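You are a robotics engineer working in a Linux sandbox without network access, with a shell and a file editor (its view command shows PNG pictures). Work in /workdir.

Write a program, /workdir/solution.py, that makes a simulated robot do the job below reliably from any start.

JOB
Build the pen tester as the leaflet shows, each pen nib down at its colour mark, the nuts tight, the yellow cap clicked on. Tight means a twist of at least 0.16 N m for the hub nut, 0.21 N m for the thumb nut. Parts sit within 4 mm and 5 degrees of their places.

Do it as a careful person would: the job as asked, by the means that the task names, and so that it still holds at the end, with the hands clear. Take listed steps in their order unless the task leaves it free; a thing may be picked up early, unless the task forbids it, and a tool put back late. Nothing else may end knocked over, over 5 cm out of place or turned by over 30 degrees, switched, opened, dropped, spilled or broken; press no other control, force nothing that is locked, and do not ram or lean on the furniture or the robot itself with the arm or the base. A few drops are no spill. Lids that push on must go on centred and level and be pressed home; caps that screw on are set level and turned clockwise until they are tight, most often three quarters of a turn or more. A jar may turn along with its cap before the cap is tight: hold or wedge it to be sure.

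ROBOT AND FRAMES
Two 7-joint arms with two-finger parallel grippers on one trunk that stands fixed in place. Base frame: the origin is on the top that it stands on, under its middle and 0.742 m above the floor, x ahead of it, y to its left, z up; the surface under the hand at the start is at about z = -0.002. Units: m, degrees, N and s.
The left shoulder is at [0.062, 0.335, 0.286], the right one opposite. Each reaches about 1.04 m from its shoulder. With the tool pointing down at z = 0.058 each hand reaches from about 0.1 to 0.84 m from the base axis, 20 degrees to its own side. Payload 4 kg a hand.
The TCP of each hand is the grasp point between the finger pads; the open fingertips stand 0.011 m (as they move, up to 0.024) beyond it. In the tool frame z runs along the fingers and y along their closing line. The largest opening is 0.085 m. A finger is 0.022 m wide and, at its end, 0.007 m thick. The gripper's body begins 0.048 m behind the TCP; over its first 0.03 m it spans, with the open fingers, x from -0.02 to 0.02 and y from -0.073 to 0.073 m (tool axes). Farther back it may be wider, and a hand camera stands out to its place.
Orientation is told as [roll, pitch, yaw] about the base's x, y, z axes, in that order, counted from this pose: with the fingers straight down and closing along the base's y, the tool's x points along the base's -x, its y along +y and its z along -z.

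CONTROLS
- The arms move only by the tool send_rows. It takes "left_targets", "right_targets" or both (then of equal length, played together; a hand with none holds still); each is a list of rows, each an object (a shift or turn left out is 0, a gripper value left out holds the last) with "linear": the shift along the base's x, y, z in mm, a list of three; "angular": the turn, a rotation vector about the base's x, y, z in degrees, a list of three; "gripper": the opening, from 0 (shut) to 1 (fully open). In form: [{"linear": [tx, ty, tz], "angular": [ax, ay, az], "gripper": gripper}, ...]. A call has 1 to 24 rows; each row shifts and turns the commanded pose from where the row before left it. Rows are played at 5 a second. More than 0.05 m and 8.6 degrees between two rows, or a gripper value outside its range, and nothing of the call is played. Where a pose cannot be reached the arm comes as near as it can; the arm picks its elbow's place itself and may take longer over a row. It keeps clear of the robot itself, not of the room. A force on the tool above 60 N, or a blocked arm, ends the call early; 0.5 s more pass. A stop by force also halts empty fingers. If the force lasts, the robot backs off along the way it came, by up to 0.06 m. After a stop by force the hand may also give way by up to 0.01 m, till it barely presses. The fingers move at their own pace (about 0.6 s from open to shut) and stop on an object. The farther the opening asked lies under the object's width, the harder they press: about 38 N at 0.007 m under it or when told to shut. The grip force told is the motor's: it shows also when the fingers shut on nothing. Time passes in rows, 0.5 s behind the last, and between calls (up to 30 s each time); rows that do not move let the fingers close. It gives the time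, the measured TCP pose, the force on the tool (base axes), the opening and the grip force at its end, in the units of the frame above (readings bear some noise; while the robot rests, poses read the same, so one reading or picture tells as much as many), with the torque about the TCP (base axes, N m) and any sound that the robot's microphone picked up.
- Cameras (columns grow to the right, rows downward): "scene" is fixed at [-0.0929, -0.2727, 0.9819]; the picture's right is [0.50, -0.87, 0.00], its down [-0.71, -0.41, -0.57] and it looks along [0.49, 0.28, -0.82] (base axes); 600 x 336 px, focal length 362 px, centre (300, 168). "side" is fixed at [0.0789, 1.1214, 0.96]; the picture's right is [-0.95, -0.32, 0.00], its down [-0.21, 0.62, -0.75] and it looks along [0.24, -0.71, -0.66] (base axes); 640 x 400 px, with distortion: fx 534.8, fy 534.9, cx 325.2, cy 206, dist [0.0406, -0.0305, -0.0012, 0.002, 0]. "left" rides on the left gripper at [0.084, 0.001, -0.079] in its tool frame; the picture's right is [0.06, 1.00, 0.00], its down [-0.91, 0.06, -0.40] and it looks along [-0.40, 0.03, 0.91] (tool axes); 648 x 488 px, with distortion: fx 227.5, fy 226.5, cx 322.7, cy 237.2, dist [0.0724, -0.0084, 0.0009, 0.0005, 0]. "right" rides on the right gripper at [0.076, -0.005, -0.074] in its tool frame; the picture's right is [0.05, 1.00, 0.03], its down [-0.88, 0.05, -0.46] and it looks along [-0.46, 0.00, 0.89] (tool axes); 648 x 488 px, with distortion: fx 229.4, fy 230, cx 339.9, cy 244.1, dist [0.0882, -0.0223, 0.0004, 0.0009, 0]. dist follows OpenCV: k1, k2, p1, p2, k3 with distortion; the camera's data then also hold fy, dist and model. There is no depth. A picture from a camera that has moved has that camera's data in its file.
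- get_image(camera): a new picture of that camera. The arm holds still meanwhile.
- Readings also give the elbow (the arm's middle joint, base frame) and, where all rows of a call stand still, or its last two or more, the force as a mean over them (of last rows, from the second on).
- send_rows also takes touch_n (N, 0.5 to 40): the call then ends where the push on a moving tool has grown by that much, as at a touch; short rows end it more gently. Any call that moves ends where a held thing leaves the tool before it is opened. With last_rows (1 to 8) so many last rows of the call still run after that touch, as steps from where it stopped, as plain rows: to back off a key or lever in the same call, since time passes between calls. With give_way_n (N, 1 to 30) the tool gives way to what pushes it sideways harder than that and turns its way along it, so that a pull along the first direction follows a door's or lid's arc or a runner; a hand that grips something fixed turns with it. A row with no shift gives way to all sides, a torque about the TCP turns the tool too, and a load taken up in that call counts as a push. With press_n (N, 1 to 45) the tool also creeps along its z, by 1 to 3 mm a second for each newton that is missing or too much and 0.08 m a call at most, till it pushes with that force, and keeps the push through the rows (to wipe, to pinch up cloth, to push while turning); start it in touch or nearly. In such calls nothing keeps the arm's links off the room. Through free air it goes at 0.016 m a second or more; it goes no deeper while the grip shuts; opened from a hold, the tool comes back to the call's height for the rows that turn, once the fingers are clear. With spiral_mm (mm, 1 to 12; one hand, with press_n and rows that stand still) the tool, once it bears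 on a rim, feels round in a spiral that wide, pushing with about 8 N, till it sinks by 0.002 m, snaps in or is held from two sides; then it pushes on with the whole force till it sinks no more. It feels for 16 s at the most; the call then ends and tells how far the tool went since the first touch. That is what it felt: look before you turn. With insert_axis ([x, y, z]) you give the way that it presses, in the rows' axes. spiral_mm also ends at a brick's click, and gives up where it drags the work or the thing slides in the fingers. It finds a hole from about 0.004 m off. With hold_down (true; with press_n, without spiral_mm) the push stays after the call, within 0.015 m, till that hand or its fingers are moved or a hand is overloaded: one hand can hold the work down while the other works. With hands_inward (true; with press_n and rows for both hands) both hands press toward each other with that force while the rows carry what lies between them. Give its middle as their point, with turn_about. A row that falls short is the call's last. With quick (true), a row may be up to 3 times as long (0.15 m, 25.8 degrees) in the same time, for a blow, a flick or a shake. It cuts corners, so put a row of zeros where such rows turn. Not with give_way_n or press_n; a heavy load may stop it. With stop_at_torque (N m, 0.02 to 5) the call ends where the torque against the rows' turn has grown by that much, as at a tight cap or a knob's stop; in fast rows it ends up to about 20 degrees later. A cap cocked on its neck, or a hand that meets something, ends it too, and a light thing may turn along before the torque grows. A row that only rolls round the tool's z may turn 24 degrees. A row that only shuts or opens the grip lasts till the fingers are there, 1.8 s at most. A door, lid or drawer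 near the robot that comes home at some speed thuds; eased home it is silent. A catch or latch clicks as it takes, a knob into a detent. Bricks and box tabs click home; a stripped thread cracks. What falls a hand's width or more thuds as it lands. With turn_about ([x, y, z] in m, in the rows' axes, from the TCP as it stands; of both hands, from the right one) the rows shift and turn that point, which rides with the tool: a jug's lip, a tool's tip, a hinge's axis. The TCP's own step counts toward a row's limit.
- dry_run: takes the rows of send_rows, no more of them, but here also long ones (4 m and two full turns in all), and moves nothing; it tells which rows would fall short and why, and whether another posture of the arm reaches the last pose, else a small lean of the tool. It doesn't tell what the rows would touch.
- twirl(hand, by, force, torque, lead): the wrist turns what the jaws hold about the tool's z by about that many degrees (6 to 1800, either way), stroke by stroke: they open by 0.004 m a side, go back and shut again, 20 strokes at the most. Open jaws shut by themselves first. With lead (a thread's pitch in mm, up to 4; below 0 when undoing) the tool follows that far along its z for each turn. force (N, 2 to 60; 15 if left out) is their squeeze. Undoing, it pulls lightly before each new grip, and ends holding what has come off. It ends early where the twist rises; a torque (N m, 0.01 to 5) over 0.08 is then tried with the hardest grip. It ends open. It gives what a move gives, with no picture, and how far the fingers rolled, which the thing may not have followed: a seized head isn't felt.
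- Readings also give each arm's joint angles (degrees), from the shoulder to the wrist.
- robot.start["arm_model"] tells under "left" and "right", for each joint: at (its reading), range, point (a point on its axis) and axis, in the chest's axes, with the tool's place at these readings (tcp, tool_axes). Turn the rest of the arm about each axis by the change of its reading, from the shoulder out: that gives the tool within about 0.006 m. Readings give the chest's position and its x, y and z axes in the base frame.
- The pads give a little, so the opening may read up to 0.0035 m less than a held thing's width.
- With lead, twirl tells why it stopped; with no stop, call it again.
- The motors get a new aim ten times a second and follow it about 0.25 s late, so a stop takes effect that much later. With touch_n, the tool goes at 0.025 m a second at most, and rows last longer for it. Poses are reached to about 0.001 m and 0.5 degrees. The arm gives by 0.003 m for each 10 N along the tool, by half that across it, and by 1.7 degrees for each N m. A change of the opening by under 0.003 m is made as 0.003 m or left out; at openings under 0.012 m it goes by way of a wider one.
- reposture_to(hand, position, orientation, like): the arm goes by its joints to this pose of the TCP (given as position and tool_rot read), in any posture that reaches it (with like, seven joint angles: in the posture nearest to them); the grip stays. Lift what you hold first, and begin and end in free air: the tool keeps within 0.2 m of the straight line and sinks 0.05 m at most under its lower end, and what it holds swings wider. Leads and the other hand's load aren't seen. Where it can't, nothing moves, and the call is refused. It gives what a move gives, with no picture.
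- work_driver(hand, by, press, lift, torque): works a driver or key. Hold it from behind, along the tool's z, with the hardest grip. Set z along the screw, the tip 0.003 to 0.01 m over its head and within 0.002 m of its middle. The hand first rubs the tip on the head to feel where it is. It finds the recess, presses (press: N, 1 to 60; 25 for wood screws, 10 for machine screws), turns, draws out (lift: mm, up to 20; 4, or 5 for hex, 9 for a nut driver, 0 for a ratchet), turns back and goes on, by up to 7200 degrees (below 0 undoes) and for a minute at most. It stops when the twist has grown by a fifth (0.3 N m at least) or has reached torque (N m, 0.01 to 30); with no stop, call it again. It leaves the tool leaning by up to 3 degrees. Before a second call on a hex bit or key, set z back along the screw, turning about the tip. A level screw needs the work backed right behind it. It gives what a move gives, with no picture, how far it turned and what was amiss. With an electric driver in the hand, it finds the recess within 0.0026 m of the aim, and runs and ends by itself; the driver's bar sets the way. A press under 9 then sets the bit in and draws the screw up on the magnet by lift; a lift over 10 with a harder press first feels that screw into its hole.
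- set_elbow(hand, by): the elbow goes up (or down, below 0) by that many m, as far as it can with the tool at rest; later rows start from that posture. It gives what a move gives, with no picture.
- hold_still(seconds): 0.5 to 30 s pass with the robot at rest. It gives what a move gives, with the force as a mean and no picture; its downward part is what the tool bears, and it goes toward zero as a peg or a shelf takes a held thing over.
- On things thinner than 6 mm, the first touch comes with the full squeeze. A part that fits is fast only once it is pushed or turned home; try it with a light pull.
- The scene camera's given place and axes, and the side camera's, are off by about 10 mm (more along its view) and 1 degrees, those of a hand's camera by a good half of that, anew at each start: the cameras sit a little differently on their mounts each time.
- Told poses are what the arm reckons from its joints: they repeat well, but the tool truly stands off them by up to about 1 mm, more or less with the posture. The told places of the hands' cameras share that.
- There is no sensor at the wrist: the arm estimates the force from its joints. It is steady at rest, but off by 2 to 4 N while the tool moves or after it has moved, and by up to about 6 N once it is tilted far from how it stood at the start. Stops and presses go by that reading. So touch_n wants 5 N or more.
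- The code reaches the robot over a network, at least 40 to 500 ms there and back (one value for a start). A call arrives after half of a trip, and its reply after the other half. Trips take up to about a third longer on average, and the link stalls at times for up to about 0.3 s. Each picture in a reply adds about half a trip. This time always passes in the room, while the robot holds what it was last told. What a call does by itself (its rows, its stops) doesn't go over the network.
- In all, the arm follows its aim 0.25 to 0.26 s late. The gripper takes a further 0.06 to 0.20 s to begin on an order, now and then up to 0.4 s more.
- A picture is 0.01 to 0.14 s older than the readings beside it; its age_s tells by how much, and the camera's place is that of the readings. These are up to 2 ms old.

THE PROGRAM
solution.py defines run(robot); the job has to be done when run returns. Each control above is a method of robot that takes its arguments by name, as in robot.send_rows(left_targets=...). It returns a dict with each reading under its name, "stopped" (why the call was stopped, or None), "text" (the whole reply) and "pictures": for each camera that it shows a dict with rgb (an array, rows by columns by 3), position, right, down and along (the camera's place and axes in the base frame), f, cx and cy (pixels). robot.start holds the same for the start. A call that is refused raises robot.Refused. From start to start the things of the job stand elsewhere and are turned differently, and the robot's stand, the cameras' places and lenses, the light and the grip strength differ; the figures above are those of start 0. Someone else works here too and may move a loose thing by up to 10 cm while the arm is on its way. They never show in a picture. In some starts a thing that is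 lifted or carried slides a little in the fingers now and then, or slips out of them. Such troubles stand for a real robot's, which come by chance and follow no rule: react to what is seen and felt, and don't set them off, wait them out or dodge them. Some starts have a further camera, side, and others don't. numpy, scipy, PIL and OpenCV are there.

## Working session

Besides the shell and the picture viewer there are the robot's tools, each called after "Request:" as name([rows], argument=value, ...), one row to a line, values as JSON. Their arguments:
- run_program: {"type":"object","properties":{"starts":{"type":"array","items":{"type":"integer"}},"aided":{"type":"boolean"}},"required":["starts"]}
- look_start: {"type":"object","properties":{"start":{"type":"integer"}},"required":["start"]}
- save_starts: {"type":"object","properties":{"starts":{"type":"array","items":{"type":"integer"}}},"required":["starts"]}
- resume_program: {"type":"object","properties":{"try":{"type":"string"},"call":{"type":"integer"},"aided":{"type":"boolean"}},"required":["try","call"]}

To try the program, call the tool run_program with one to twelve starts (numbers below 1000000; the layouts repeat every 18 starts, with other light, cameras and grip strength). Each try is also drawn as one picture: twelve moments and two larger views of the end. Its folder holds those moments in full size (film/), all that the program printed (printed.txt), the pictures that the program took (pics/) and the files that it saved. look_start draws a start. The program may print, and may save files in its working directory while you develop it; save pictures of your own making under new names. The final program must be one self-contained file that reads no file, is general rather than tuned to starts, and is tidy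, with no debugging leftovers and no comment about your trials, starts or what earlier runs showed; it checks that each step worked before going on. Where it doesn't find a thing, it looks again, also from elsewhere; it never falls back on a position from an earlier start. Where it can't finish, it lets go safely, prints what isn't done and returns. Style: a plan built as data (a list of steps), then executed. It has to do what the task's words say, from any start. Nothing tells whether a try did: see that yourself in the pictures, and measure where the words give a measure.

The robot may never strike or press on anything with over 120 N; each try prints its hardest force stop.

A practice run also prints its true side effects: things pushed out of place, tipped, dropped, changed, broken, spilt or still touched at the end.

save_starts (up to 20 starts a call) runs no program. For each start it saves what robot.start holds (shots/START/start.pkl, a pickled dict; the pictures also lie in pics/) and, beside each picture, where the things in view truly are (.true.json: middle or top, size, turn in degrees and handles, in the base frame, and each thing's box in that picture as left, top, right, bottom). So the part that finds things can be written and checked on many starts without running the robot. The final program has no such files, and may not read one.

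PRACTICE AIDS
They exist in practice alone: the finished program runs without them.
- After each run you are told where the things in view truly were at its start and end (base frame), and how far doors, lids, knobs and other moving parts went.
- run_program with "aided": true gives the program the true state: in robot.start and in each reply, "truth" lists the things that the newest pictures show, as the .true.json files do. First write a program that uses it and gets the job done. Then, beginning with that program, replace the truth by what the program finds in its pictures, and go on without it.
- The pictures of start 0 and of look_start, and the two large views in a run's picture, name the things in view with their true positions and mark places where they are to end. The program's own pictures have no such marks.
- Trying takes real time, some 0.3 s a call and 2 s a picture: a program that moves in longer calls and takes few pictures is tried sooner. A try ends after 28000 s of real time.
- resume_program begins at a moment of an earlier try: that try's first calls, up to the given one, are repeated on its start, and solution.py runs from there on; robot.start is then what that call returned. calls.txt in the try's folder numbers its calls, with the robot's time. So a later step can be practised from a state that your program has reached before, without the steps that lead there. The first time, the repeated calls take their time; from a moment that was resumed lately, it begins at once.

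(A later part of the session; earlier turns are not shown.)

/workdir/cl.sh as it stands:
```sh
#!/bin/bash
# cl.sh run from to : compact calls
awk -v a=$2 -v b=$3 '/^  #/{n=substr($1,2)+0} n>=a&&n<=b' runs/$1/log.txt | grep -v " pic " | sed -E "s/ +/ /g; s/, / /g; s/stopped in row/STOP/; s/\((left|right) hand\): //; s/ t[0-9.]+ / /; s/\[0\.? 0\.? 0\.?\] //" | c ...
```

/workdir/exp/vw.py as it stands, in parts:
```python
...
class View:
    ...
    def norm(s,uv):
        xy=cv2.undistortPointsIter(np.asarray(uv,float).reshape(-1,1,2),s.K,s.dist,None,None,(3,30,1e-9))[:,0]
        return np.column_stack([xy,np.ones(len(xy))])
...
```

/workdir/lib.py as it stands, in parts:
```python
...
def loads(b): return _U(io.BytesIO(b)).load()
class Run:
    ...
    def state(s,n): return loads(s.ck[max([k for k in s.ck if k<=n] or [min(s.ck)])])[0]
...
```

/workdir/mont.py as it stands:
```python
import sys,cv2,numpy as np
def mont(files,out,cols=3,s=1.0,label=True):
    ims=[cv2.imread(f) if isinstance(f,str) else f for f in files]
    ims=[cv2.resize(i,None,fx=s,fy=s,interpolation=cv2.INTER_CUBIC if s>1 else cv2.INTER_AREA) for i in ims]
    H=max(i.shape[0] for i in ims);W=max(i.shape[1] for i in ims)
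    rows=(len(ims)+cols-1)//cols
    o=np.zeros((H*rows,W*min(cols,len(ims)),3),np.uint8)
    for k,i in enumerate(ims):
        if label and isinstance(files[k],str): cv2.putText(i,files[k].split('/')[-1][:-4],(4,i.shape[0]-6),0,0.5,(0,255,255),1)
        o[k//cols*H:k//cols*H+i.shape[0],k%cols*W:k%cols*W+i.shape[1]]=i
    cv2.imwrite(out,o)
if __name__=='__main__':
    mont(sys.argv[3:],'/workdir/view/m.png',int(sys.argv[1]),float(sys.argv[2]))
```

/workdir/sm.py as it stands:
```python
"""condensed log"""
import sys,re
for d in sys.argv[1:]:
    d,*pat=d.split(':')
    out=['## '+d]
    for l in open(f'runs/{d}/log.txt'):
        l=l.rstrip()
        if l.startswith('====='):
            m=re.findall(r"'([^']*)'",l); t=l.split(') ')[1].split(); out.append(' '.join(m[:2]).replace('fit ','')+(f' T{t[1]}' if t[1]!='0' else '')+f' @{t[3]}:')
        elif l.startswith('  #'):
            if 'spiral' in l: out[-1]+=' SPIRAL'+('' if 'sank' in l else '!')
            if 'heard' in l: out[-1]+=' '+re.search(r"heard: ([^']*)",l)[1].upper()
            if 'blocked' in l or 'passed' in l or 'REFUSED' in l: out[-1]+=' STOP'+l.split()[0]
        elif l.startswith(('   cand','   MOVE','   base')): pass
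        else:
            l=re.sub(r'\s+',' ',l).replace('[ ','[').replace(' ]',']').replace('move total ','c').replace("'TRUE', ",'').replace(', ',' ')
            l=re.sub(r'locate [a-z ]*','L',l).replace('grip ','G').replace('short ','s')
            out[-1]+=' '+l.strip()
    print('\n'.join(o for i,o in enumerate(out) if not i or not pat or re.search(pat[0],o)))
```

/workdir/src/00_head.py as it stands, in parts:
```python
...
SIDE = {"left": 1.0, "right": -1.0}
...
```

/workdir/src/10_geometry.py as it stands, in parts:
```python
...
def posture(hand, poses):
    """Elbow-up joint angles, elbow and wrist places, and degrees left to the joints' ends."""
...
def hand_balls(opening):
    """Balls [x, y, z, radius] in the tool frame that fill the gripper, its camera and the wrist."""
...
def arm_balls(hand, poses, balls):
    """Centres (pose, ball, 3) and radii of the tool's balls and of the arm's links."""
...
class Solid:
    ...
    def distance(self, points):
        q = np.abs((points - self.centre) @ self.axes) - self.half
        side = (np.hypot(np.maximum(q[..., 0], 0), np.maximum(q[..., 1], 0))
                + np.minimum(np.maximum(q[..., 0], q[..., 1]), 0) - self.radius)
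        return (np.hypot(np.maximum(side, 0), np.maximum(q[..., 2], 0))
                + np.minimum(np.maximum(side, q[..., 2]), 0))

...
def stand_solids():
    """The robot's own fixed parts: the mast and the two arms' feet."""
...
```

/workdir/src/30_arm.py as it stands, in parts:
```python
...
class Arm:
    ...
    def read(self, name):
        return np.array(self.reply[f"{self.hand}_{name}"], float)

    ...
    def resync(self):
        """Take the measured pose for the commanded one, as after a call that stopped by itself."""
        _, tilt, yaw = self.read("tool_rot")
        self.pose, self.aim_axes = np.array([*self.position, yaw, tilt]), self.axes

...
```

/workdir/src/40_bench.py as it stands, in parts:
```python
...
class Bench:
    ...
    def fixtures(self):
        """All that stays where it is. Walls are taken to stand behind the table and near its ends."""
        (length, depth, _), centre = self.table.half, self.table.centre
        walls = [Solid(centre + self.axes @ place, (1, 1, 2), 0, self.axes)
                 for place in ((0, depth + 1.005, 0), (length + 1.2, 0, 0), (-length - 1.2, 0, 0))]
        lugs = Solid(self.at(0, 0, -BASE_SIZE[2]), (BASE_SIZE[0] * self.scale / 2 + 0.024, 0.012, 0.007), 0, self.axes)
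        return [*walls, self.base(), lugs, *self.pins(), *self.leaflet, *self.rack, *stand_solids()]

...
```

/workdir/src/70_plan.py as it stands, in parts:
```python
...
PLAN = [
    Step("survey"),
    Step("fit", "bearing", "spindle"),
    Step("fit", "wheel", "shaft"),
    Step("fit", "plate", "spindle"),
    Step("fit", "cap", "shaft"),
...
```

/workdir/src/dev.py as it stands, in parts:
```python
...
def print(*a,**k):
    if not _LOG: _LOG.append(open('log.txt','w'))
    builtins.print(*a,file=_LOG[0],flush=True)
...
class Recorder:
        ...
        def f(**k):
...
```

```bash
cd /workdir && ./cl.sh 015_start33 792 794 220; echo; ./cl.sh 015_start34 555 559 240; echo; ./cl.sh 015_start34 705 733 170 | grep -v reposture | tail -22; grep "   base" runs/015_start34/log.txt runs/014_start34/log.txt; python3 sm.py "015_start34:bear|wheel|plate|pillar" | cut -c1-250; ./cl.sh 015_start3 734 745 200
```

```text
 #792 r 2 [ 0. 0. 12.] -> [0.2995 -0.1462 0.2228] [-1.0 -0.2 -98.0] F[-0.1 -0.6 -1.5] M0.32 w0.0255 g21.9 q[11 8 -29 116 4 58 41] 
 #793 r 9 [ -1.1 86.7 -18.5] -> [0.2976 -0.058 0.2037] [-1.0 -0.2 -45.3] F[0.8 -1.1 -1.5] M0.2 w0.0255 g21.8 q[18 19 -39 109 14 58 71] 
 #794 r reposture_to -> [0.2971 -0.0582 0.2036] [0.0 -0.3 -45.1] F[0.2 -1.2 -1.1] M0.18 w0.0255 g21.6 q[50 14 2 111 0 55 86] 
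fit weight at the red mark: the arm was stopped on its way
===== Step(action='fit' part='weight' place='red mark') try 3 call 794
Traceback (most recent call last):
 File "solution.py" line 1854 in run
 try: _run(REC)
 ~~~~^^^^^
 File "solution.py" line 1787 in run
 if not builder.carry_out(step):
 ~~~~~~~~~~~~~~~~~^^^^^^
 File "solution.py" line 1743 in carry_out
 if self.tries >= 3 or self.tries and "not found" in LAST[-1]: raise KeyError("gave up") # DEV
 ^^^^^^^^^^^^^^^^^^^^^^^^^
KeyError: 'gave up'


 #555 l 3 [ 7.8 -50.5 -30. ] -> [0.1959 -0.3121 0.0574] [0.1 0.2 135.4] F[-0.2 -0.5 0.7] M0.11 w0.0428 g0.1 q[87 62 24 54 -22 68 -22] ['hardest press of base trunk or arm so far: 61 N' 'stops so far: 1']
 locate thumb nut [-0.2 0. -0. ] 0.52
 #557 l 8 [ 0. 0. -40.] {'touch_n': 10} -> [0.196 -0.312 0.0174] [0.3 0.2 135.4] F[0.7 0.8 2.4] M0.11 w0.0428 g0.0 q[87 65 25 55 -25 64 -21] ['hardest press of base trunk or arm so far: 61 N' 'stops so far: 1']
 #558 l 1 [46.8] -> [0.1962 -0.312 0.0175] [0.3 0.3 135.4] F[0.7 0.7 2.3] M0.11 w0.0468 g0.2 q[87 65 24 55 -25 64 -21] ['hardest press of base trunk or arm so far: 61 N' 'stops so far: 1']
 #559 l 5 [ 0. 0. 40.] -> [0.1963 -0.3119 0.0578] [0.3 0.3 135.4] F[0.6 -0.8 0.0] M-0.13 w0.0468 g0.0 q[87 62 25 54 -24 68 -21] ['hardest press of base trunk or arm so far: 61 N' 'stops so far: 1']
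fit thumb nut at the right stud: the fingers did not get hold of the thumb nut
===== Step(action='fit' part='thumb nut' place='right stud') try 1 call 559

 #718 r 10 [ 0. 0. 60.] -> [0.0792 0.0641 0.0996] [-0.2 20.2 -102.7] F[0.5 0.1 -0.6] M-0.18 w0.0335 g23.1 q[89 22 -2 133 46 7 -58] ['hardest press of base trunk or arm so
 #719 r 16 [258.4 362.9 -59.5] -> [0.3378 0.4267 0.0391] [-0.1 20.2 -120.3] F[-1.5 -0.6 -0.7] M0.08 w0.0335 g22.8 q[66 73 -21 34 29 56 -22] ['hardest press of base trunk 
 grip ('TRUE' [-0.2 -0.9 2.5] 87)
 #721 r 5 [ 0. 0. -14.] {'touch_n': 8} -> [0.3376 0.4272 0.0279] [-0.2 20.4 -120.3] F[-1.4 0.6 3.5] M0.01 w0.0335 g22.3 q[66 74 -21 35 29 54 -22] ['hardest press of base 
 short 0.5
 #722 r 1 [43.2] -> [0.3375 0.4263 0.0259] [0.1 20.0 -120.2] F[-0.7 -0.2 -0.9] M-0.08 w0.0432 g0.0 q[66 74 -21 34 29 55 -22] ['hardest press of base trunk or arm so far: 
 #723 r 4 [ -6.8 -11.9 37.5] -> [0.3314 0.4147 0.0638] [0.1 20.1 -120.2] F[-1.6 -0.3 -0.5] M0.04 w0.0432 g0.0 q[66 69 -21 39 28 55 -23] ['hardest press of base trunk or a
 move total 60.6
 MOVE left [ 0.3127 0.4495 0.0208 150. 65. ] 80 [ 0.2868 0.1217 0.1423 178.2563 -15. ] 0
 #724 r 24 [ 10.3 -574.1 135.7] -> [0.3406 -0.1599 0.1986] [0.2 16.5 -172.5] F[0.4 0.3 0.3] M0.05 w0.0432 g0.1 q[24 3 -16 129 17 35 -45] ['hardest press of base trunk or 
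 #725 r 14 [-131. -313.5 212.3] -> [0.2108 -0.4724 0.4102] [-0.1 32.2 105.3] F[-0.4 0.2 0.3] M0.16 w0.0432 g0.0 q[-11 -30 -7 116 27 83 -71] ['hardest press of base trunk 
 #726 r 3 [-69.5 -28. -30.3] -> [0.1414 -0.5 0.38] [-0.2 21.1 92.3] F[1.3 0.6 2.1] M0.06 w0.0432 g0.1 q[-14 -32 8 117 24 86 -66] ['hardest press of base trunk or arm so f
 #727 r 8 [-118.9 -46. -10.7] -> [0.022 -0.547 0.3697] [-0.1 -0.1 70.3] F[0.4 0.8 -0.4] M0.02 w0.0432 g0.1 q[-12 -32 46 107 23 96 -54] ['hardest press of base trunk or ar
 #729 l 13 [ 76.4 -16.2 0. ] [43.3] -> [0.2019 0.5552 0.3701] [0.0 9.1 -91.8] F[-0.2 0.9 -0.5] M0.01 w0.0432 g0.0 q[-55 -12 -2 106 5 79 -36] ['hardest press of base trunk
 #730 l 10 [ 65.7 -36.1 0. ] [43.3] -> [0.2666 0.519 0.3701] [0.0 17.3 -170.6] F[-0.6 0.7 1.1] M0.06 w0.0432 g0.0 q[-35 -16 15 110 -8 72 42] ['hardest press of base trunk
 #731 l 14 [ 29.6 -25.6 -302.2] [43.3] -> [0.2964 0.4939 0.0678] [-0.1 21.7 150.1] F[0.9 -1.4 -0.8] M0.1 w0.0432 g0.0 q[-52 27 9 141 -66 28 152] ['hardest press of base t
 locate bush [-1.6 -4.9 -0. ] 0.52
fit bush at the green mark: there is no clear way for the arm
===== Step(action='fit' part='bush' place='green mark') try 1 call 732
 move total 59.2
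 MOVE left [ 0.3127 0.4495 0.0208 150. 65. ] 80 [ 0.2868 0.1217 0.1423 178.2563 -15. ] 0
 #733 l 2 [43.3] -> [0.2964 0.4939 0.0678] [-0.1 21.7 150.1] F[0.9 -1.3 -0.7] M0.1 w0.0432 g0.0 q[-51 27 9 141 -66 28 152] ['hardest press of base trunk or arm so far: 61
runs/015_start34/log.txt:   base quality 0.5636011257977552
runs/015_start34/log.txt:   base [0.3207 0.1628 0.0295] -136.7436658830593 0.9775198965124113 -0.00468896842122575 [array([ 0.0009, -0.0005,  0.002 ,  0.0054,  0.0068, -0.0054]), array([ 0.0029,  0.0023,  0.0034, -0.    ,  0.0002,  0.0011])]
runs/014_start34/log.txt:   base quality 0.47161472204959753
runs/014_start34/log.txt:   base [0.3213 0.1624 0.0279] -136.7732571038253 0.9778990827541979 -0.0063438346209216435 [array([ 0.0008, -0.0008,  0.0023,  0.0053,  0.0066, -0.0056]), array([0.0024, 0.0018, 0.0041, 0.0002, 0.0015, 0.001 ])]
## 015_start34
bearing @184: c32.2 L[-0.2 0.1 -0.] 0.59 L[0.4 -0.3 -0.] 0.78 L[-0.2 -0.3 0.] 0.39 G([1.2 0.1 2.5] 0) G([1.7 0.2 2.2] 0) s-0.0 L[-0.3 0.3 -1.4] 0.65
wheel @203: c34.7 L[0.3 -0.9 -0.] 0.85 L[0.5 0.5 -0.] 0.85 L[-0. 0.8 -0.] 0.48 G([1.8 1.0 1.7] 0) G([1.5 0.9 1.8] 0) s0.2 L[-0.7 -0.2 -1.4] 0.79
plate @221: c27.9 L[1.1 -0.5 -0.] 0.59 L[0.2 0.2 -0.] 0.55 L[-0.4 0.2 -0.] 0.27 G([1.6 -0.1 1.9] 0) G([1.5 -0.5 2.0] 0) s-0.2 L[0. -0.2 -0.9] 0.68
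pillar @377: c32.6 L[2. -1.8 -0.] 0.57 L[-0.1 1.4 -0.] 0.51 L[1.6 -0.6 -0.] 0.55 G([-0.3 0.6 2.2] 0) G([-0.1 0.8 2.4] 0) s0.1 L[0. 0.7 -0.7] 0.67
pillar @395: c39.7 L[0.1 0.7 -0.] 0.56 L[0.3 -0.7 -0.] 0.57 L[0.2 0. -0.] 0.54 G([1.2 0.7 1.6] 0) G([0.7 0.7 2.1] 0) s0.2 L[-0.6 -0.2 -0.7] 0.57
 #734 r reposture_to -> [0.117 -0.5421 0.3695] [-0.1 0.3 5.0] F[0.9 -0.1 -0.9] M0.01 w0.0403 g0.0 q[-72 -13 2 106 1 87 -101] 
 #735 l 17 [ -39.5 -23. -244.7] [44.3] -> [0.0856 0.548 0.1256] [0.0 0.0 -60.0] F[1.5 -0.7 -0.8] M0.09 w0.0446 g0.1 q[-65 7 20 142 -5 32 -30] 
 locate weight [ 1.6 -0.7 0. ] 0.49
 #737 l 6 [-28.5 51.3 -60. ] -> [0.0567 0.5997 0.0653] [0.0 0.0 -60.0] F[0.7 -0.1 -0.1] M0.02 w0.0446 g0.0 q[-80 24 14 138 -16 20 -12] 
 locate weight [-0. -0.7 -0. ] 0.56
 #739 l 8 [ 0. 0. -40.] {'touch_n': 10} -> [0.0567 0.5996 0.025] [0.0 0.0 -60.0] F[1.7 -0.3 0.4] M0.2 w0.0446 g0.1 q[-86 31 6 140 -20 10 -9] 
 #740 l 1 [0.0] -> [0.0569 0.5996 0.0251] [0.0 0.1 -60.0] F[1.8 0.1 -0.1] M0.2 w0.0297 g42.6 q[-86 31 6 140 -20 10 -9] 
 #741 l 2 [ 0. 0. 12.] -> [0.0572 0.6002 0.0374] [0.0 0.1 -60.0] F[1.2 -0.7 -3.5] M0.08 w0.0297 g42.9 q[-84 29 9 139 -19 13 -9] 
 #742 l 14 [208. -89.2 206.4] -> [0.2646 0.51 0.2439] [0.0 -0.1 -75.0] F[0.6 0.5 -2.5] M0.08 w0.0297 g43.1 q[-42 0 0 119 0 61 -63] 
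 #743 l 8 [ 62.5 -251.7 30.2] -> [0.3215 0.4104 0.2569] [-0.1 0.3 -82.5] F[1.4 -0.1 -0.9] M0.03 w0.0 g32.3 q[-29 -1 -12 117 0 64 -80] ['heard: thud' 'STOP 4 the held thing left the tool']
fit weight at the red mark: the weight slipped out of the fingers
===== Step(action='fit' part='weight' place='red mark') try 1 call 743
 #744 l 1 [40.3] -> [0.3216 0.4102 0.2568] [-0.2 0.3 -82.5] F[0.8 0.1 -0.4] M0.08 w0.0399 g0.0 q[-29 -1 -12 117 0 64 -80] ['heard: thud thud']
 #745 l 4 [ 0. -0.2 40. ] -> [0.3217 0.4105 0.2975] [-0.1 0.3 -82.4] F[1.5 -0.6 -2.5] M-0.05 w0.0399 g0.0 q[-29 -3 -11 111 0 72 -80] 
```

```bash
cd /workdir && for f in runs/01[345]_*/log.txt; do echo $f $(grep -m1 -n "hardest press" $f | cut -c1-20); done; n=$(grep -m1 "hardest press" runs/015_start34/log.txt | awk '{print substr($1,2)}'); ./cl.sh 015_start34 $((n-4)) $((n+3)) 330; grep -A3 "place='right stud') try 0 call 551" runs/015_start34/log.txt | cut -c1-200
```

```text
runs/013_start18/log.txt
runs/013_start3/log.txt
runs/013_start35/log.txt
runs/014_start3/log.txt
runs/014_start33/log.txt
runs/014_start34/log.txt
runs/015_start3/log.txt
runs/015_start33/log.txt
runs/015_start34/log.txt 223: #175 t470.5 r
runs/015_start35/log.txt
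 #171 r 22 [367.7 -32.5 9.1] [85.0] -> [-0.041 -0.1638 0.2318] [0.0 0.0 -90.0] F[-0.1 0.5 0.1] M-0.05 w0.0852 g0.1 q[97 -11 -19 130 -4 60 -24] 
 #173 r 11 [ 78.1 12.2 108.5] [85.0] -> [0.0369 -0.1515 0.3408] [-0.2 -3.9 -66.3] F[-1.3 -0.4 -0.1] M0.1 w0.0852 g0.1 q[101 -15 2 113 1 86 14] 
 #174 r 9 [ 98.4 -39.7 0. ] [85.0] -> [0.1348 -0.1911 0.3402] [0.0 -9.5 -31.3] F[-1.6 0.2 -0.1] M0.08 w0.0852 g0.0 q[105 -22 16 117 14 89 57] 
 #175 r 8 [ 44.9 -70.3 0. ] [85.0] -> [0.1765 -0.2483 0.3396] [-1.0 -15.0 -5.9] F[-1.3 0.6 0.1] M0.09 w0.0852 g0.0 q[107 -33 14 123 22 94 79] ['the right upper arm leant on something up to 62 N' 'hardest press of base trunk or arm so far: 61 N' 'stops so far: 1' 'STOP 8 the arm was blocked (upper arm on something outside)']
 #176 r reposture_to -> [0.1763 -0.2485 0.34] [-0.1 -14.8 -6.1] F[-1.0 -0.7 -0.4] M0.16 w0.0852 g0.2 q[68 -31 0 122 14 85 106] ['hardest press of base trunk or arm so far: 61 N' 'stops so far: 1']
 #177 r 9 [ 43.2 -134.5 30.4] -> [0.2192 -0.3832 0.3693] [-0.2 -14.8 -59.2] F[0.1 1.4 0.1] M0.11 w0.0852 g0.0 q[47 -31 16 116 23 94 89] ['hardest press of base trunk or arm so far: 61 N' 'stops so far: 1']
 #178 r reposture_to -> [0.2192 -0.3832 0.3699] [0.1 -14.9 -59.1] F[-0.7 1.3 -0.5] M0.11 w0.0852 g0.0 q[8 -28 0 116 14 86 113] ['hardest press of base trunk or arm so far: 61 N' 'stops so far: 1']
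===== Step(action='fit', part='thumb nut', place='right stud') try 0 call 551
   move total 27.3
   MOVE left [  0.197   -0.3128   0.0225 135.       0.    ] 0 [   0.2317    0.0791    0.1483 -136.7437    0.    ] 0
  #552 t1364.9 l 9 [  8.8 -45.4 -10.5] [42.9]  -> [0.3716, 0.1361, 0.1714] [0.1, 3.2, -175.0] F[0.3, 1.4, 1.5] M0.09 w0.0428 g0.1 q[88, 58, 104, 117, -57, 84, 27] ['hardest press of base, trunk or arm
```

```bash
cd /workdir && cat > t6.py <<'E'
from lib import *
R=Run('015_start34'); r=R.log[175][2]; print(r['right_elbow'],r['right_position'])
a=R.arms['right']; a.reply=r; a.resync(); print(posture('right',a.pose))
c,rad=arm_balls('right',a.pose,hand_balls(0.085))
for s in stand_solids()[:5]: print(s.centre,(s.distance(c[0])-rad).min())
for l in R.log[0][2]['pictures'].items(): print(l[0],l[1]['position'])
# statistics of the elbows reached without contact
E=[]
for d in glob.glob('runs/01[2345]_*'):
    log=pickle.load(open(d+'/log.pkl','rb'))
    for i,(n,k,r) in enumerate(log):
        if isinstance(r,dict) and 'right_elbow' in r:
            for h in SIDE: E.append((*r[h+'_elbow'],SIDE[h]))
E=np.unique(np.round(E,2),axis=0); 
for s in (1,-1): e=E[E[:,3]==s]; print(e[np.argsort(e[:,0])[:6]])
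E
python3 t6.py; python3 - <<'E'
import cv2,glob,numpy as np
fs=[f for f in sorted(glob.glob('/workdir/shots/*/pics/*side.png'))]
print(len(fs),[f.split('/')[3] for f in fs])
ims=[cv2.imread(f) for f in fs[:12]]
cv2.imwrite('/workdir/view/a.png',np.vstack([np.hstack([cv2.resize(i,(480,300)) for i in ims[k:k+4]]) for k in (0,4,8)]))
E
```

```text
[0.1319, -0.5469, 0.6392] [0.1765, -0.2483, 0.3396]
(array([ 67.7354, -31.0479,  -0.    , 122.4263,  14.4473,  84.4833, 105.4906]), array([-0.0222, -0.5308,  0.6461]), array([ 0.0968, -0.2401,  0.6386]), np.float64(20.573684388574677))
[0.   0.   0.02] 0.3487297045438262
[0.   0.   0.07] 0.32318778533638826
[-0.02   0.     0.103] 0.2862008212519037
[-0.075  0.     0.415] 0.2251967633436059
[-0.13   0.     0.915] 0.20348347384291848
scene [-0.4806  0.1105  0.906 ]
right [ 0.2898 -0.0867  0.4625]
left [0.3699 0.2935 0.3734]
side [0.4868 1.025  0.9463]
[[-0.34  0.42  0.39  1.  ]
 [-0.33  0.48  0.33  1.  ]
 [-0.32  0.36  0.47  1.  ]
 [-0.31  0.28  0.49  1.  ]
 [-0.31  0.29  0.49  1.  ]
 [-0.25  0.6   0.39  1.  ]]
[[-0.34 -0.34  0.41 -1.  ]
 [-0.34 -0.3   0.4  -1.  ]
 [-0.33 -0.34  0.45 -1.  ]
 [-0.32 -0.34  0.46 -1.  ]
 [-0.31 -0.51  0.38 -1.  ]
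 [-0.25 -0.59  0.42 -1.  ]]
38 ['0', '1', '10', '11', '12', '13', '14', '15', '16', '17', '18', '19', '2', '20', '21', '22', '23', '24', '25', '26', '27', '28', '29', '3', '30', '31', '32', '33', '34', '35', '4', '5', '52', '6', '7', '70', '8', '9']
```

View /workdir/view/a.png

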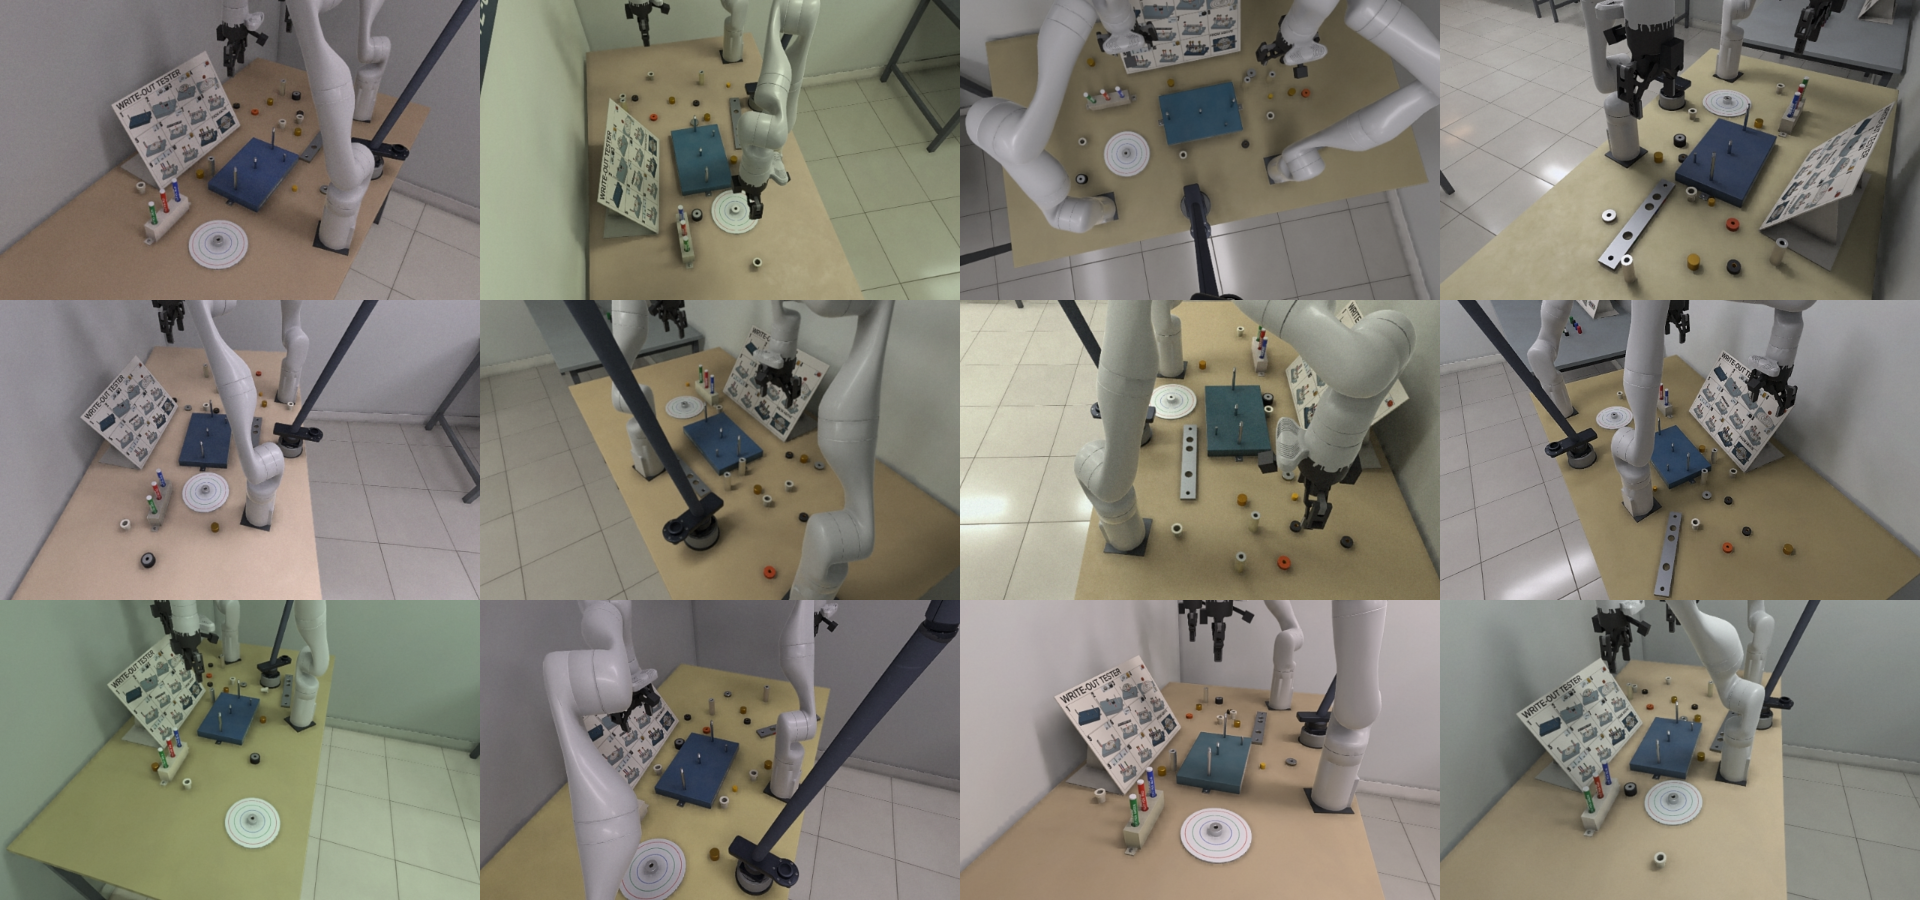

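```bash
cd /workdir && cat > elb.py <<'E'
from lib import *
for d in sys.argv[1:]:
    R=Run(d); B=R.state(1e9).bench; fx=B.fixtures(); sol=fx[:3]+B.leaflet+stand_solids()[3:5]
    steps={n:loads(b)[1] for n,b in R.ck.items()}; out={}; worst=[]
    for i,(n,k,r) in enumerate(R.log):
        if n!='send_rows' or not isinstance(r,dict): continue
        h='left' if 'left_targets' in k else 'right'; a=R.arms[h]; a.reply=r; a.resync()
        q,e,_,_=posture(h,a.pose); st=np.linalg.norm(e-a.read('elbow'))
        c=max([c for c in steps if c<i] or [0]); s=PLAN[steps.get(c,0)]
        key=(s.action,c if s.action=='tighten' else 0); out.setdefault(key,[]).append(st)
        ds=[x.distance(a.read('elbow')) for x in sol]; worst.append((round(float(min(ds)),3),i,int(np.argmin(ds)),round(float(st),2)))
    print(d,{k:np.percentile(v,[50,90,100]).round(2).tolist() for k,v in out.items()}); print('  nearest',sorted(worst)[:4])
E
python3 elb.py 015_start3 015_start33 015_start34 015_start35 014_start3; ./cl.sh 015_start34 478 548 200 | grep -v " r 1 \| l 1 " | sed -E 's/.*(#[0-9]+ . [0-9]+).*\] \[(.*)\] F.*(q\[[^]]*\]).*/\1 \2 \3/' | head -30
```

```text
015_start3 {('survey', 0): [0.02, 0.05, 0.09], ('fit', 0): [0.02, 0.08, 0.37], ('click', 0): [0.01, 0.01, 0.01], ('tighten', 274): [0.14, 0.18, 0.18], ('tighten', 436): [0.34, 0.42, 0.43], ('tighten', 516): [0.38, 0.43, 0.43], ('read_marks', 0): [0.03, 0.03, 0.03]}
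  nearest [(0.069, 568, 6, 0.38), (0.127, 526, 6, 0.39), (0.128, 527, 6, 0.38), (0.129, 531, 6, 0.39)]
015_start33 {('survey', 0): [0.02, 0.08, 0.12], ('fit', 0): [0.02, 0.08, 0.44], ('click', 0): [0.02, 0.02, 0.02], ('tighten', 220): [0.22, 0.24, 0.24], ('tighten', 376): [0.4, 0.43, 0.44], ('tighten', 482): [0.36, 0.4, 0.42], ('read_marks', 0): [0.03, 0.03, 0.03]}
  nearest [(0.065, 290, 6, 0.18), (0.089, 264, 6, 0.24), (0.09, 265, 6, 0.24), (0.091, 266, 6, 0.24)]
015_start34 {('survey', 0): [0.03, 0.15, 0.31], ('fit', 0): [0.04, 0.08, 0.35], ('click', 0): [0.02, 0.07, 0.07], ('tighten', 311): [0.4, 0.42, 0.43], ('tighten', 472): [0.38, 0.42, 0.43], ('tighten', 603): [0.22, 0.27, 0.28], ('read_marks', 0): [0.09, 0.09, 0.09]}
  nearest [(0.055, 175, 0, 0.16), (0.064, 617, 6, 0.28), (0.064, 633, 6, 0.28), (0.064, 634, 6, 0.28)]
015_start35 {('survey', 0): [0.01, 0.07, 0.16], ('fit', 0): [0.03, 0.07, 0.41], ('click', 0): [0.02, 0.03, 0.07], ('tighten', 201): [0.41, 0.43, 0.43], ('tighten', 335): [0.41, 0.44, 0.44], ('tighten', 421): [0.4, 0.44, 0.44], ('read_marks', 0): [0.02, 0.02, 0.02]}
  nearest [(0.144, 1027, 7, 0.06), (0.151, 1083, 7, 0.05), (0.173, 916, 7, 0.01), (0.173, 1107, 7, 0.01)]
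014_start3 {('survey', 0): [0.03, 0.12, 0.15], ('fit', 0): [0.03, 0.2, 0.53], ('click', 0): [0.01, 0.01, 0.01], ('tighten', 240): [0.0, 0.12, 0.12], ('withdraw', 0): [0.04, 0.06, 0.06]}
  nearest [(0.041, 729, 1, 0.32), (0.068, 1262, 6, 0.14), (0.082, 1246, 6, 0.22), (0.082, 1656, 6, 0.33)]
#478 l 8 0.4 0.1 167.1 q[8 20 -5 117 2 44 -2]
#479 l 6 0.4 0.2 -72.9 q[66 42 82 118 -47 64 -69]
#481 l 24 -0.1 0.2 47.0 q[27 20 17 117 -9 44 129]
#483 l 12 0.2 0.2 -72.7 q[67 58 99 118 -58 82 -55]
#485 l 24 -0.2 0.4 47.0 q[44 23 41 118 -21 47 142]
#487 l 12 0.1 0.4 -72.8 q[66 60 101 118 -59 85 -54]
#489 l 24 -0.1 0.3 47.0 q[47 24 44 118 -23 47 144]
#491 l 12 0.5 0.4 -72.8 q[65 67 107 119 -62 92 -50]
#493 l 24 -0.1 0.6 47.1 q[54 27 56 118 -30 50 152]
#495 l 12 0.2 0.3 -72.8 q[65 68 108 118 -62 94 -49]
#497 l 24 -0.2 0.5 47.0 q[55 28 58 118 -32 51 154]
#499 l 12 0.3 0.4 -72.8 q[64 69 108 119 -63 95 -48]
#501 l 24 -0.2 0.7 47.0 q[56 29 59 118 -33 52 155]
#503 l 12 0.4 0.3 -72.6 q[64 70 109 119 -63 95 -48]
#505 l 24 -0.2 0.4 47.1 q[57 30 61 118 -34 52 156]
#507 l 12 0.3 0.3 -72.6 q[64 70 110 119 -63 96 -48]
#509 l 24 -0.2 0.5 47.1 q[58 31 63 118 -35 53 158]
#511 l 12 0.3 0.2 -72.8 q[64 72 110 119 -64 98 -47]
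#513 l 24 -0.2 0.3 47.4 q[58 31 63 118 -36 52 158]
#515 l 12 0.4 0.0 -72.7 q[64 72 110 119 -64 98 -47]
#517 l 24 -0.2 0.6 47.1 q[58 31 64 118 -36 53 159]
#519 l 12 0.5 0.4 -72.7 q[64 72 111 119 -64 98 -47]
#521 l 24 0.0 -0.1 47.2 q[59 32 65 118 -37 53 160]
#523 l 12 0.3 0.3 -72.5 q[63 73 111 119 -65 99 -46]
#525 l 24 -0.2 0.1 47.4 q[58 32 64 119 -37 52 159]
#527 l 12 0.4 0.0 -72.8 q[63 72 110 119 -65 98 -46]
#548 l 5 0.2 0.1 -123.7 q[66 61 108 116 -57 92 -2]
```

```bash
cd /workdir && python3 - <<'E'
import pickle,numpy as np
for d,a,b in (('014_start33',1420,1500),('014_start33',1660,1700),('015_start34',525,547),('014_start33',218,250)):
    log=pickle.load(open(f'runs/{d}/log.pkl','rb')); last=None; acc=0; out=[]
    for i in range(a,b):
        n,k,r=log[i]
        if n!='send_rows': continue
        h='left' if 'left_targets' in k else 'right'; rows=k[h+'_targets']; t=sum(x.get('angular',[0,0,0])[2] for x in rows); q=np.array(r[h+'_joint angles'])
        acc+=t
        if abs(acc)>40 or last is None:
            out.append(f"{acc:.0f}@{t/len(rows):.0f}:{q.round().astype(int)[[0,1,2,4,6]].tolist()}"); acc=0; last=q
    print(d,h,*out[:11])
E
```

```text
014_start33 right 0@0:[32, 19, -13, 6, -6] 120@10:[9, 24, -44, 24, 95] -240@-10:[11, 23, -41, 22, 84] -226@-10:[54, 18, 14, -6, -113] 240@10:[8, 25, -46, 25, 94] -240@-10:[10, 23, -42, 22, 83] -226@-10:[53, 18, 13, -6, -114] 240@10:[7, 25, -47, 25, 94] -240@-10:[53, 18, 13, -6, -113] 240@10:[8, 25, -46, 25, 94] -240@-10:[54, 18, 14, -7, -113]
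014_start33 right 0@0:[-36, 6, -39, 7, -8] 120@10:[-57, 10, -62, 16, 102] -240@-10:[-18, 5, -19, 2, -123] 240@10:[-57, 11, -63, 16, 102] -240@-10:[-18, 5, -18, 3, -123] 240@10:[-57, 11, -63, 17, 101] -240@-10:[-26, 6, -27, 4, -56] 172@10:[-51, 9, -55, 12, 107] -42@-3:[-43, 7, -46, 9, 69] -198@-10:[-14, 5, -15, 2, -122] 240@10:[-51, 9, -55, 13, 106]
015_start34 left -240@-10:[58, 32, 64, -37, 159] 240@20:[63, 72, 110, -65, -46] -42@-3:[65, 66, 105, -62, -8]
014_start33 left -86@-4:[38, 46, -54, 38, -30] 120@10:[81, 51, 28, -24, -104] -240@-10:[52, 53, -31, 27, 102] 240@10:[81, 51, 28, -24, -104] -240@-10:[75, 50, 17, -15, -66] 44@9:[80, 51, 27, -24, -104] -42@-3:[75, 50, 17, -15, -68] -198@-10:[52, 53, -31, 28, 102]
```

```bash
cd /workdir && python3 - <<'E'
import pickle,numpy as np,collections,re
log=pickle.load(open(f'runs/015_start33/log.pkl','rb'))
for i in range(786,794):
    n,k,r=log[i]
    if n!='send_rows': continue
    rows=k['right_targets']; print(i,np.sum([x.get('linear',[0,0,0]) for x in rows],0).round(1),np.sum([x.get('angular',[0,0,0]) for x in rows],0).round(1),r['right_position'],r['right_tool_rot'],r['right_wrist_force'],r['stopped'],[l for l in r['text'].split('\n') if not l.startswith(('t:','left','right','chest'))])
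C=collections.Counter()
import glob
for d in glob.glob('runs/01[345]_*'):
    for n,k,r in pickle.load(open(d+'/log.pkl','rb')):
        if isinstance(r,dict) and n!='get_image' and n!='start':
            for l in r['text'].split('\n'):
                if not l.startswith(('t:','left','right','chest')): C[re.sub(r'-?[\d.]+','N',l).replace('left','H').replace('right','H')[:200]]+=1
            C[str(sorted(set(x.replace('left','H').replace('right','H') for x in r)))]+=1
for k,v in C.most_common(): print(v,k[:330])
E
```

```text
786 [ 13.6  77.  -30. ] [0. 0. 0.] [0.3025, -0.1445, 0.2158] [0.3, 0.1, -98.1] [0.3, 0.0, -1.5] None []
788 [  0.    0.  -29.8] [0. 0. 0.] [0.3034, -0.1445, 0.2007] [0.6, 0.2, -98.0] [0.7, -0.8, 0.1] stopped in row 8 (right hand): the force on the tool changed by as much as was asked; the commanded pose now lies on the row's line, as far along as the tool got ["stopped in row 8 (right hand): the force on the tool changed by as much as was asked; the commanded pose now lies on the row's line, as far along as the tool got"]
789 [0 0 0] [0 0 0] [0.3006, -0.1492, 0.1989] [1.0, 0.6, -97.8] [4.4, -0.1, 8.5] None ['the right tool went since the first touch: [-0.0031, -0.004, -0.0011]']
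790 [1.8 4.1 0. ] [-0.4  1.1 -0.4] [0.3019, -0.1463, 0.1991] [-0.3, -0.2, -98.1] [2.4, -2.7, 11.3] None []
791 [ 0.   0.  16.4] [0. 0. 0.] [0.2989, -0.1458, 0.2107] [-1.0, -0.2, -97.9] [-0.1, -1.3, -1.0] None []
792 [ 0.  0. 12.] [0. 0. 0.] [0.2995, -0.1462, 0.2228] [-1.0, -0.2, -98.0] [-0.1, -0.6, -1.5] None []
793 [ -1.1  86.7 -18.5] [ 0.   0.  52.8] [0.2976, -0.058, 0.2037] [-1.0, -0.2, -45.3] [0.8, -1.1, -1.5] None []
4755 ["H joints allow a turn about the tool's z of", 'H_elbow', 'H_finger_force', 'H_grip_width', 'H_joint angles', 'H_moment', 'H_position', 'H_tool_rot', 'H_wrist_force', 'chest axes', 'chest position', 'pictures', 'stopped', 't', 'text', 'truth']
3158 ['H hand out of reach, approached as far as the arm can', "H joints allow a turn about the tool's z of", 'H_elbow', 'H_finger_force', 'H_grip_width', 'H_joint angles', 'H_moment', 'H_position', 'H_tool_rot', 'H_wrist_force', 'chest axes', 'chest position', 'pictures', 'stopped', 't', 'text', 'truth']
638 ["H joints allow a turn about the tool's z of", 'H_elbow', 'H_finger_force', 'H_grip_width', 'H_joint angles', 'H_mean force', 'H_moment', 'H_position', 'H_tool_rot', 'H_wrist_force', 'chest axes', 'chest position', 'pictures', 'stopped', 't', 'text', 'truth']
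467 hardest press of base, trunk or arm so far: N N
467 stops so far: N
426 ['H_elbow', 'H_finger_force', 'H_grip_width', 'H_joint angles', 'H_moment', 'H_position', 'H_tool_rot', 'H_wrist_force', 'chest axes', 'chest position', 'pictures', 'stopped', 't', 'text', 'truth']
317 ["H joints allow a turn about the tool's z of", 'H_elbow', 'H_finger_force', 'H_grip_width', 'H_joint angles', 'H_moment', 'H_position', 'H_tool_rot', 'H_wrist_force', 'chest axes', 'chest position', 'hardest press of base, trunk or arm so far', 'pictures', 'stopped', 'stops so far', 't', 'text', 'truth']
108 ["H joints allow a turn about the tool's z of", 'H_elbow', 'H_finger_force', 'H_grip_width', 'H_joint angles', 'H_mean force', 'H_moment', 'H_position', 'H_tool_rot', 'H_wrist_force', 'chest axes', 'chest position', 'hardest press of base, trunk or arm so far', 'pictures', 'stopped', 'stops so far', 't', 'text', 'truth']
49 stopped in row N (H hand): the force on the tool changed by as much as was asked; the commanded pose now lies on the row's line, as far along as the tool got
40 stopped in row N (H hand): the torque grew by the amount asked; the commanded pose is now the measured one
34 the H tool went since the first touch: [N, N, N]
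31 ['H_elbow', 'H_finger_force', 'H_grip_width', 'H_joint angles', 'H_moment', 'H_position', 'H_tool_rot', 'H_wrist_force', 'chest axes', 'chest position', 'hardest press of base, trunk or arm so far', 'pictures', 'stopped', 'stops so far', 't', 'text', 'truth']
22 stopped in row N (H hand): it sank and bears again, or is held from two sides; the commanded pose is now the measured one
20 ["H joints allow a turn about the tool's z of", 'H_elbow', 'H_finger_force', 'H_grip_width', 'H_joint angles', 'H_mean force', 'H_moment', 'H_position', 'H_tool_rot', 'H_wrist_force', 'chest axes', 'chest position', 'pictures', 'stopped', 'stopped in row 5 (H hand)', 't', 'text', 'the H tool went since the first touch', 'truth']
20 ["H joints allow a turn about the tool's z of", 'H_elbow', 'H_finger_force', 'H_grip_width', 'H_joint angles', 'H_moment', 'H_position', 'H_tool_rot', 'H_wrist_force', 'chest axes', 'chest position', 'pictures', 'stopped', 'stopped in row 2 (H hand)', 't', 'text', 'truth']
14 ["H joints allow a turn about the tool's z of", 'H_elbow', 'H_finger_force', 'H_grip_width', 'H_joint angles', 'H_moment', 'H_position', 'H_tool_rot', 'H_wrist_force', 'chest axes', 'chest position', 'pictures', 'stopped', 'stopped in row 7 (H hand)', 't', 'text', 'truth']
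11 ["H joints allow a turn about the tool's z of", 'H_elbow', 'H_finger_force', 'H_grip_width', 'H_joint angles', 'H_mean force', 'H_moment', 'H_position', 'H_tool_rot', 'H_wrist_force', 'chest axes', 'chest position', 'pictures', 'stopped', 't', 'text', 'the H tool went since the first touch', 'truth']
10 stopped in row N (H hand): the held thing H the tool; the commanded pose is now the measured one
8 ["H joints allow a turn about the tool's z of", 'H_elbow', 'H_finger_force', 'H_grip_width', 'H_joint angles', 'H_moment', 'H_position', 'H_tool_rot', 'H_wrist_force', 'chest axes', 'chest position', 'pictures', 'stopped', 'stopped in row 3 (H hand)', 't', 'text', 'truth']
6 ["H joints allow a turn about the tool's z of", 'H_elbow', 'H_finger_force', 'H_grip_width', 'H_joint angles', 'H_moment', 'H_position', 'H_tool_rot', 'H_wrist_force', 'chest axes', 'chest position', 'pictures', 'stopped', 'stopped in row 4 (H hand)', 't', 'text', 'truth']
6 ["H joints allow a turn about the tool's z of", 'H_elbow', 'H_finger_force', 'H_grip_width', 'H_joint angles', 'H_moment', 'H_position', 'H_tool_rot', 'H_wrist_force', 'chest axes', 'chest position', 'pictures', 'stopped', 'stopped in row 5 (H hand)', 't', 'text', 'truth']
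5 heard: snap
5 ["H joints allow a turn about the tool's z of", 'H_elbow', 'H_finger_force', 'H_grip_width', 'H_joint angles', 'H_mean force', 'H_moment', 'H_position', 'H_tool_rot', 'H_wrist_force', 'chest axes', 'chest position', 'heard', 'pictures', 'stopped', 't', 'text', 'truth']
5 ["H joints allow a turn about the tool's z of", 'H_elbow', 'H_finger_force', 'H_grip_width', 'H_joint angles', 'H_moment', 'H_position', 'H_tool_rot', 'H_wrist_force', 'chest axes', 'chest position', 'pictures', 'stopped', 'stopped in row 18 (H hand)', 't', 'text', 'truth']
5 ["H joints allow a turn about the tool's z of", 'H_elbow', 'H_finger_force', 'H_grip_width', 'H_joint angles', 'H_moment', 'H_position', 'H_tool_rot', 'H_wrist_force', 'chest axes', 'chest position', 'pictures', 'stopped', 'stopped in row 8 (H hand)', 't', 'text', 'truth']
5 ["H joints allow a turn about the tool's z of", 'H_elbow', 'H_finger_force', 'H_grip_width', 'H_joint angles', 'H_moment', 'H_position', 'H_tool_rot', 'H_wrist_force', 'chest axes', 'chest position', 'pictures', 'stopped', 'stopped in row 6 (H hand)', 't', 'text', 'truth']
4 ["H joints allow a turn about the tool's z of", 'H_elbow', 'H_finger_force', 'H_grip_width', 'H_joint angles', 'H_moment', 'H_position', 'H_tool_rot', 'H_wrist_force', 'chest axes', 'chest position', 'pictures', 'stopped', 'stopped in row 15 (H hand)', 't', 'text', 'truth']
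4 ["H joints allow a turn about the tool's z of", 'H_elbow', 'H_finger_force', 'H_grip_width', 'H_joint angles', 'H_moment', 'H_position', 'H_tool_rot', 'H_wrist_force', 'chest axes', 'chest position', 'pictures', 'stopped', 'stopped in row 12 (H hand)', 't', 'text', 'truth']
3 ["H joints allow a turn about the tool's z of", 'H_elbow', 'H_finger_force', 'H_grip_width', 'H_joint angles', 'H_moment', 'H_position', 'H_tool_rot', 'H_wrist_force', 'chest axes', 'chest position', 'pictures', 'stopped', 'stopped in row 11 (H hand)', 't', 'text', 'truth']
3 ["H joints allow a turn about the tool's z of", 'H_elbow', 'H_finger_force', 'H_grip_width', 'H_joint angles', 'H_moment', 'H_position', 'H_tool_rot', 'H_wrist_force', 'chest axes', 'chest position', 'pictures', 'stopped', 'stopped in row 10 (H hand)', 't', 'text', 'truth']
3 ["H joints allow a turn about the tool's z of", 'H_elbow', 'H_finger_force', 'H_grip_width', 'H_joint angles', 'H_moment', 'H_position', 'H_tool_rot', 'H_wrist_force', 'chest axes', 'chest position', 'pictures', 'stopped', 'stopped in row 9 (H hand)', 't', 'text', 'truth']
2 ["H joints allow a turn about the tool's z of", 'H_elbow', 'H_finger_force', 'H_grip_width', 'H_joint angles', 'H_moment', 'H_position', 'H_tool_rot', 'H_wrist_force', 'chest axes', 'chest position', 'pictures', 'stopped', 'stopped in row 14 (H hand)', 't', 'text', 'truth']
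2 heard: thud, thud
2 ["H joints allow a turn about the tool's z of", 'H_elbow', 'H_finger_force', 'H_grip_width', 'H_joint angles', 'H_moment', 'H_position', 'H_tool_rot', 'H_wrist_force', 'chest axes', 'chest position', 'hardest press of base, trunk or arm so far', 'pictures', 'stopped', 'stopped in row 6 (H hand)', 'stops so far', 't', 'text', 'tr
2 ["H joints allow a turn about the tool's z of", 'H_elbow', 'H_finger_force', 'H_grip_width', 'H_joint angles', 'H_mean force', 'H_moment', 'H_position', 'H_tool_rot', 'H_wrist_force', 'chest axes', 'chest position', 'hardest press of base, trunk or arm so far', 'pictures', 'stopped', 'stopped in row 5 (H hand)', 'stops so far', 
2 ["H joints allow a turn about the tool's z of", 'H_elbow', 'H_finger_force', 'H_grip_width', 'H_joint angles', 'H_moment', 'H_position', 'H_tool_rot', 'H_wrist_force', 'chest axes', 'chest position', 'hardest press of base, trunk or arm so far', 'pictures', 'stopped', 'stopped in row 7 (H hand)', 'stops so far', 't', 'text', 'tr
2 heard: thud
1 ["H joints allow a turn about the tool's z of", 'H_elbow', 'H_finger_force', 'H_grip_width', 'H_joint angles', 'H_moment', 'H_position', 'H_tool_rot', 'H_wrist_force', 'chest axes', 'chest position', 'pictures', 'stopped', 'stopped in row 24 (H hand)', 't', 'text', 'truth']
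1 ["H joints allow a turn about the tool's z of", 'H_elbow', 'H_finger_force', 'H_grip_width', 'H_joint angles', 'H_moment', 'H_position', 'H_tool_rot', 'H_wrist_force', 'chest axes', 'chest position', 'heard', 'pictures', 'stopped', 'stopped in row 8 (H hand)', 't', 'text', 'truth']
1 ["H joints allow a turn about the tool's z of", 'H_elbow', 'H_finger_force', 'H_grip_width', 'H_joint angles', 'H_moment', 'H_position', 'H_tool_rot', 'H_wrist_force', 'chest axes', 'chest position', 'pictures', 'stopped', 'stopped in row 13 (H hand)', 't', 'text', 'truth']
1 the H upper arm leant on something, up to N N
1 stopped in row N (H hand): the arm was blocked (upper arm on something outside); the commanded pose is now the measured one
1 ["H joints allow a turn about the tool's z of", 'H_elbow', 'H_finger_force', 'H_grip_width', 'H_joint angles', 'H_moment', 'H_position', 'H_tool_rot', 'H_wrist_force', 'chest axes', 'chest position', 'hardest press of base, trunk or arm so far', 'pictures', 'stopped', 'stopped in row 8 (H hand)', 'stops so far', 't', 'text', 'th
1 ["H joints allow a turn about the tool's z of", 'H_elbow', 'H_finger_force', 'H_grip_width', 'H_joint angles', 'H_moment', 'H_position', 'H_tool_rot', 'H_wrist_force', 'chest axes', 'chest position', 'hardest press of base, trunk or arm so far', 'pictures', 'stopped', 'stopped in row 17 (H hand)', 'stops so far', 't', 'text', 't
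1 ["H joints allow a turn about the tool's z of", 'H_elbow', 'H_finger_force', 'H_grip_width', 'H_joint angles', 'H_moment', 'H_position', 'H_tool_rot', 'H_wrist_force', 'chest axes', 'chest position', 'hardest press of base, trunk or arm so far', 'pictures', 'stopped', 'stopped in row 14 (H hand)', 'stops so far', 't', 'text', 't
1 ["H joints allow a turn about the tool's z of", 'H_elbow', 'H_finger_force', 'H_grip_width', 'H_joint angles', 'H_mean force', 'H_moment', 'H_position', 'H_tool_rot', 'H_wrist_force', 'chest axes', 'chest position', 'hardest press of base, trunk or arm so far', 'heard', 'pictures', 'stopped', 'stops so far', 't', 'text', 'truth'
1 ["H joints allow a turn about the tool's z of", 'H_elbow', 'H_finger_force', 'H_grip_width', 'H_joint angles', 'H_mean force', 'H_moment', 'H_position', 'H_tool_rot', 'H_wrist_force', 'chest axes', 'chest position', 'hardest press of base, trunk or arm so far', 'pictures', 'stopped', 'stops so far', 't', 'text', 'the H tool went
1 ["H joints allow a turn about the tool's z of", 'H_elbow', 'H_finger_force', 'H_grip_width', 'H_joint angles', 'H_moment', 'H_position', 'H_tool_rot', 'H_wrist_force', 'chest axes', 'chest position', 'heard', 'pictures', 'stopped', 'stopped in row 18 (H hand)', 't', 'text', 'truth']
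1 ["H joints allow a turn about the tool's z of", 'H_elbow', 'H_finger_force', 'H_grip_width', 'H_joint angles', 'H_moment', 'H_position', 'H_tool_rot', 'H_wrist_force', 'chest axes', 'chest position', 'heard', 'pictures', 'stopped', 'stopped in row 4 (H hand)', 't', 'text', 'truth']
```

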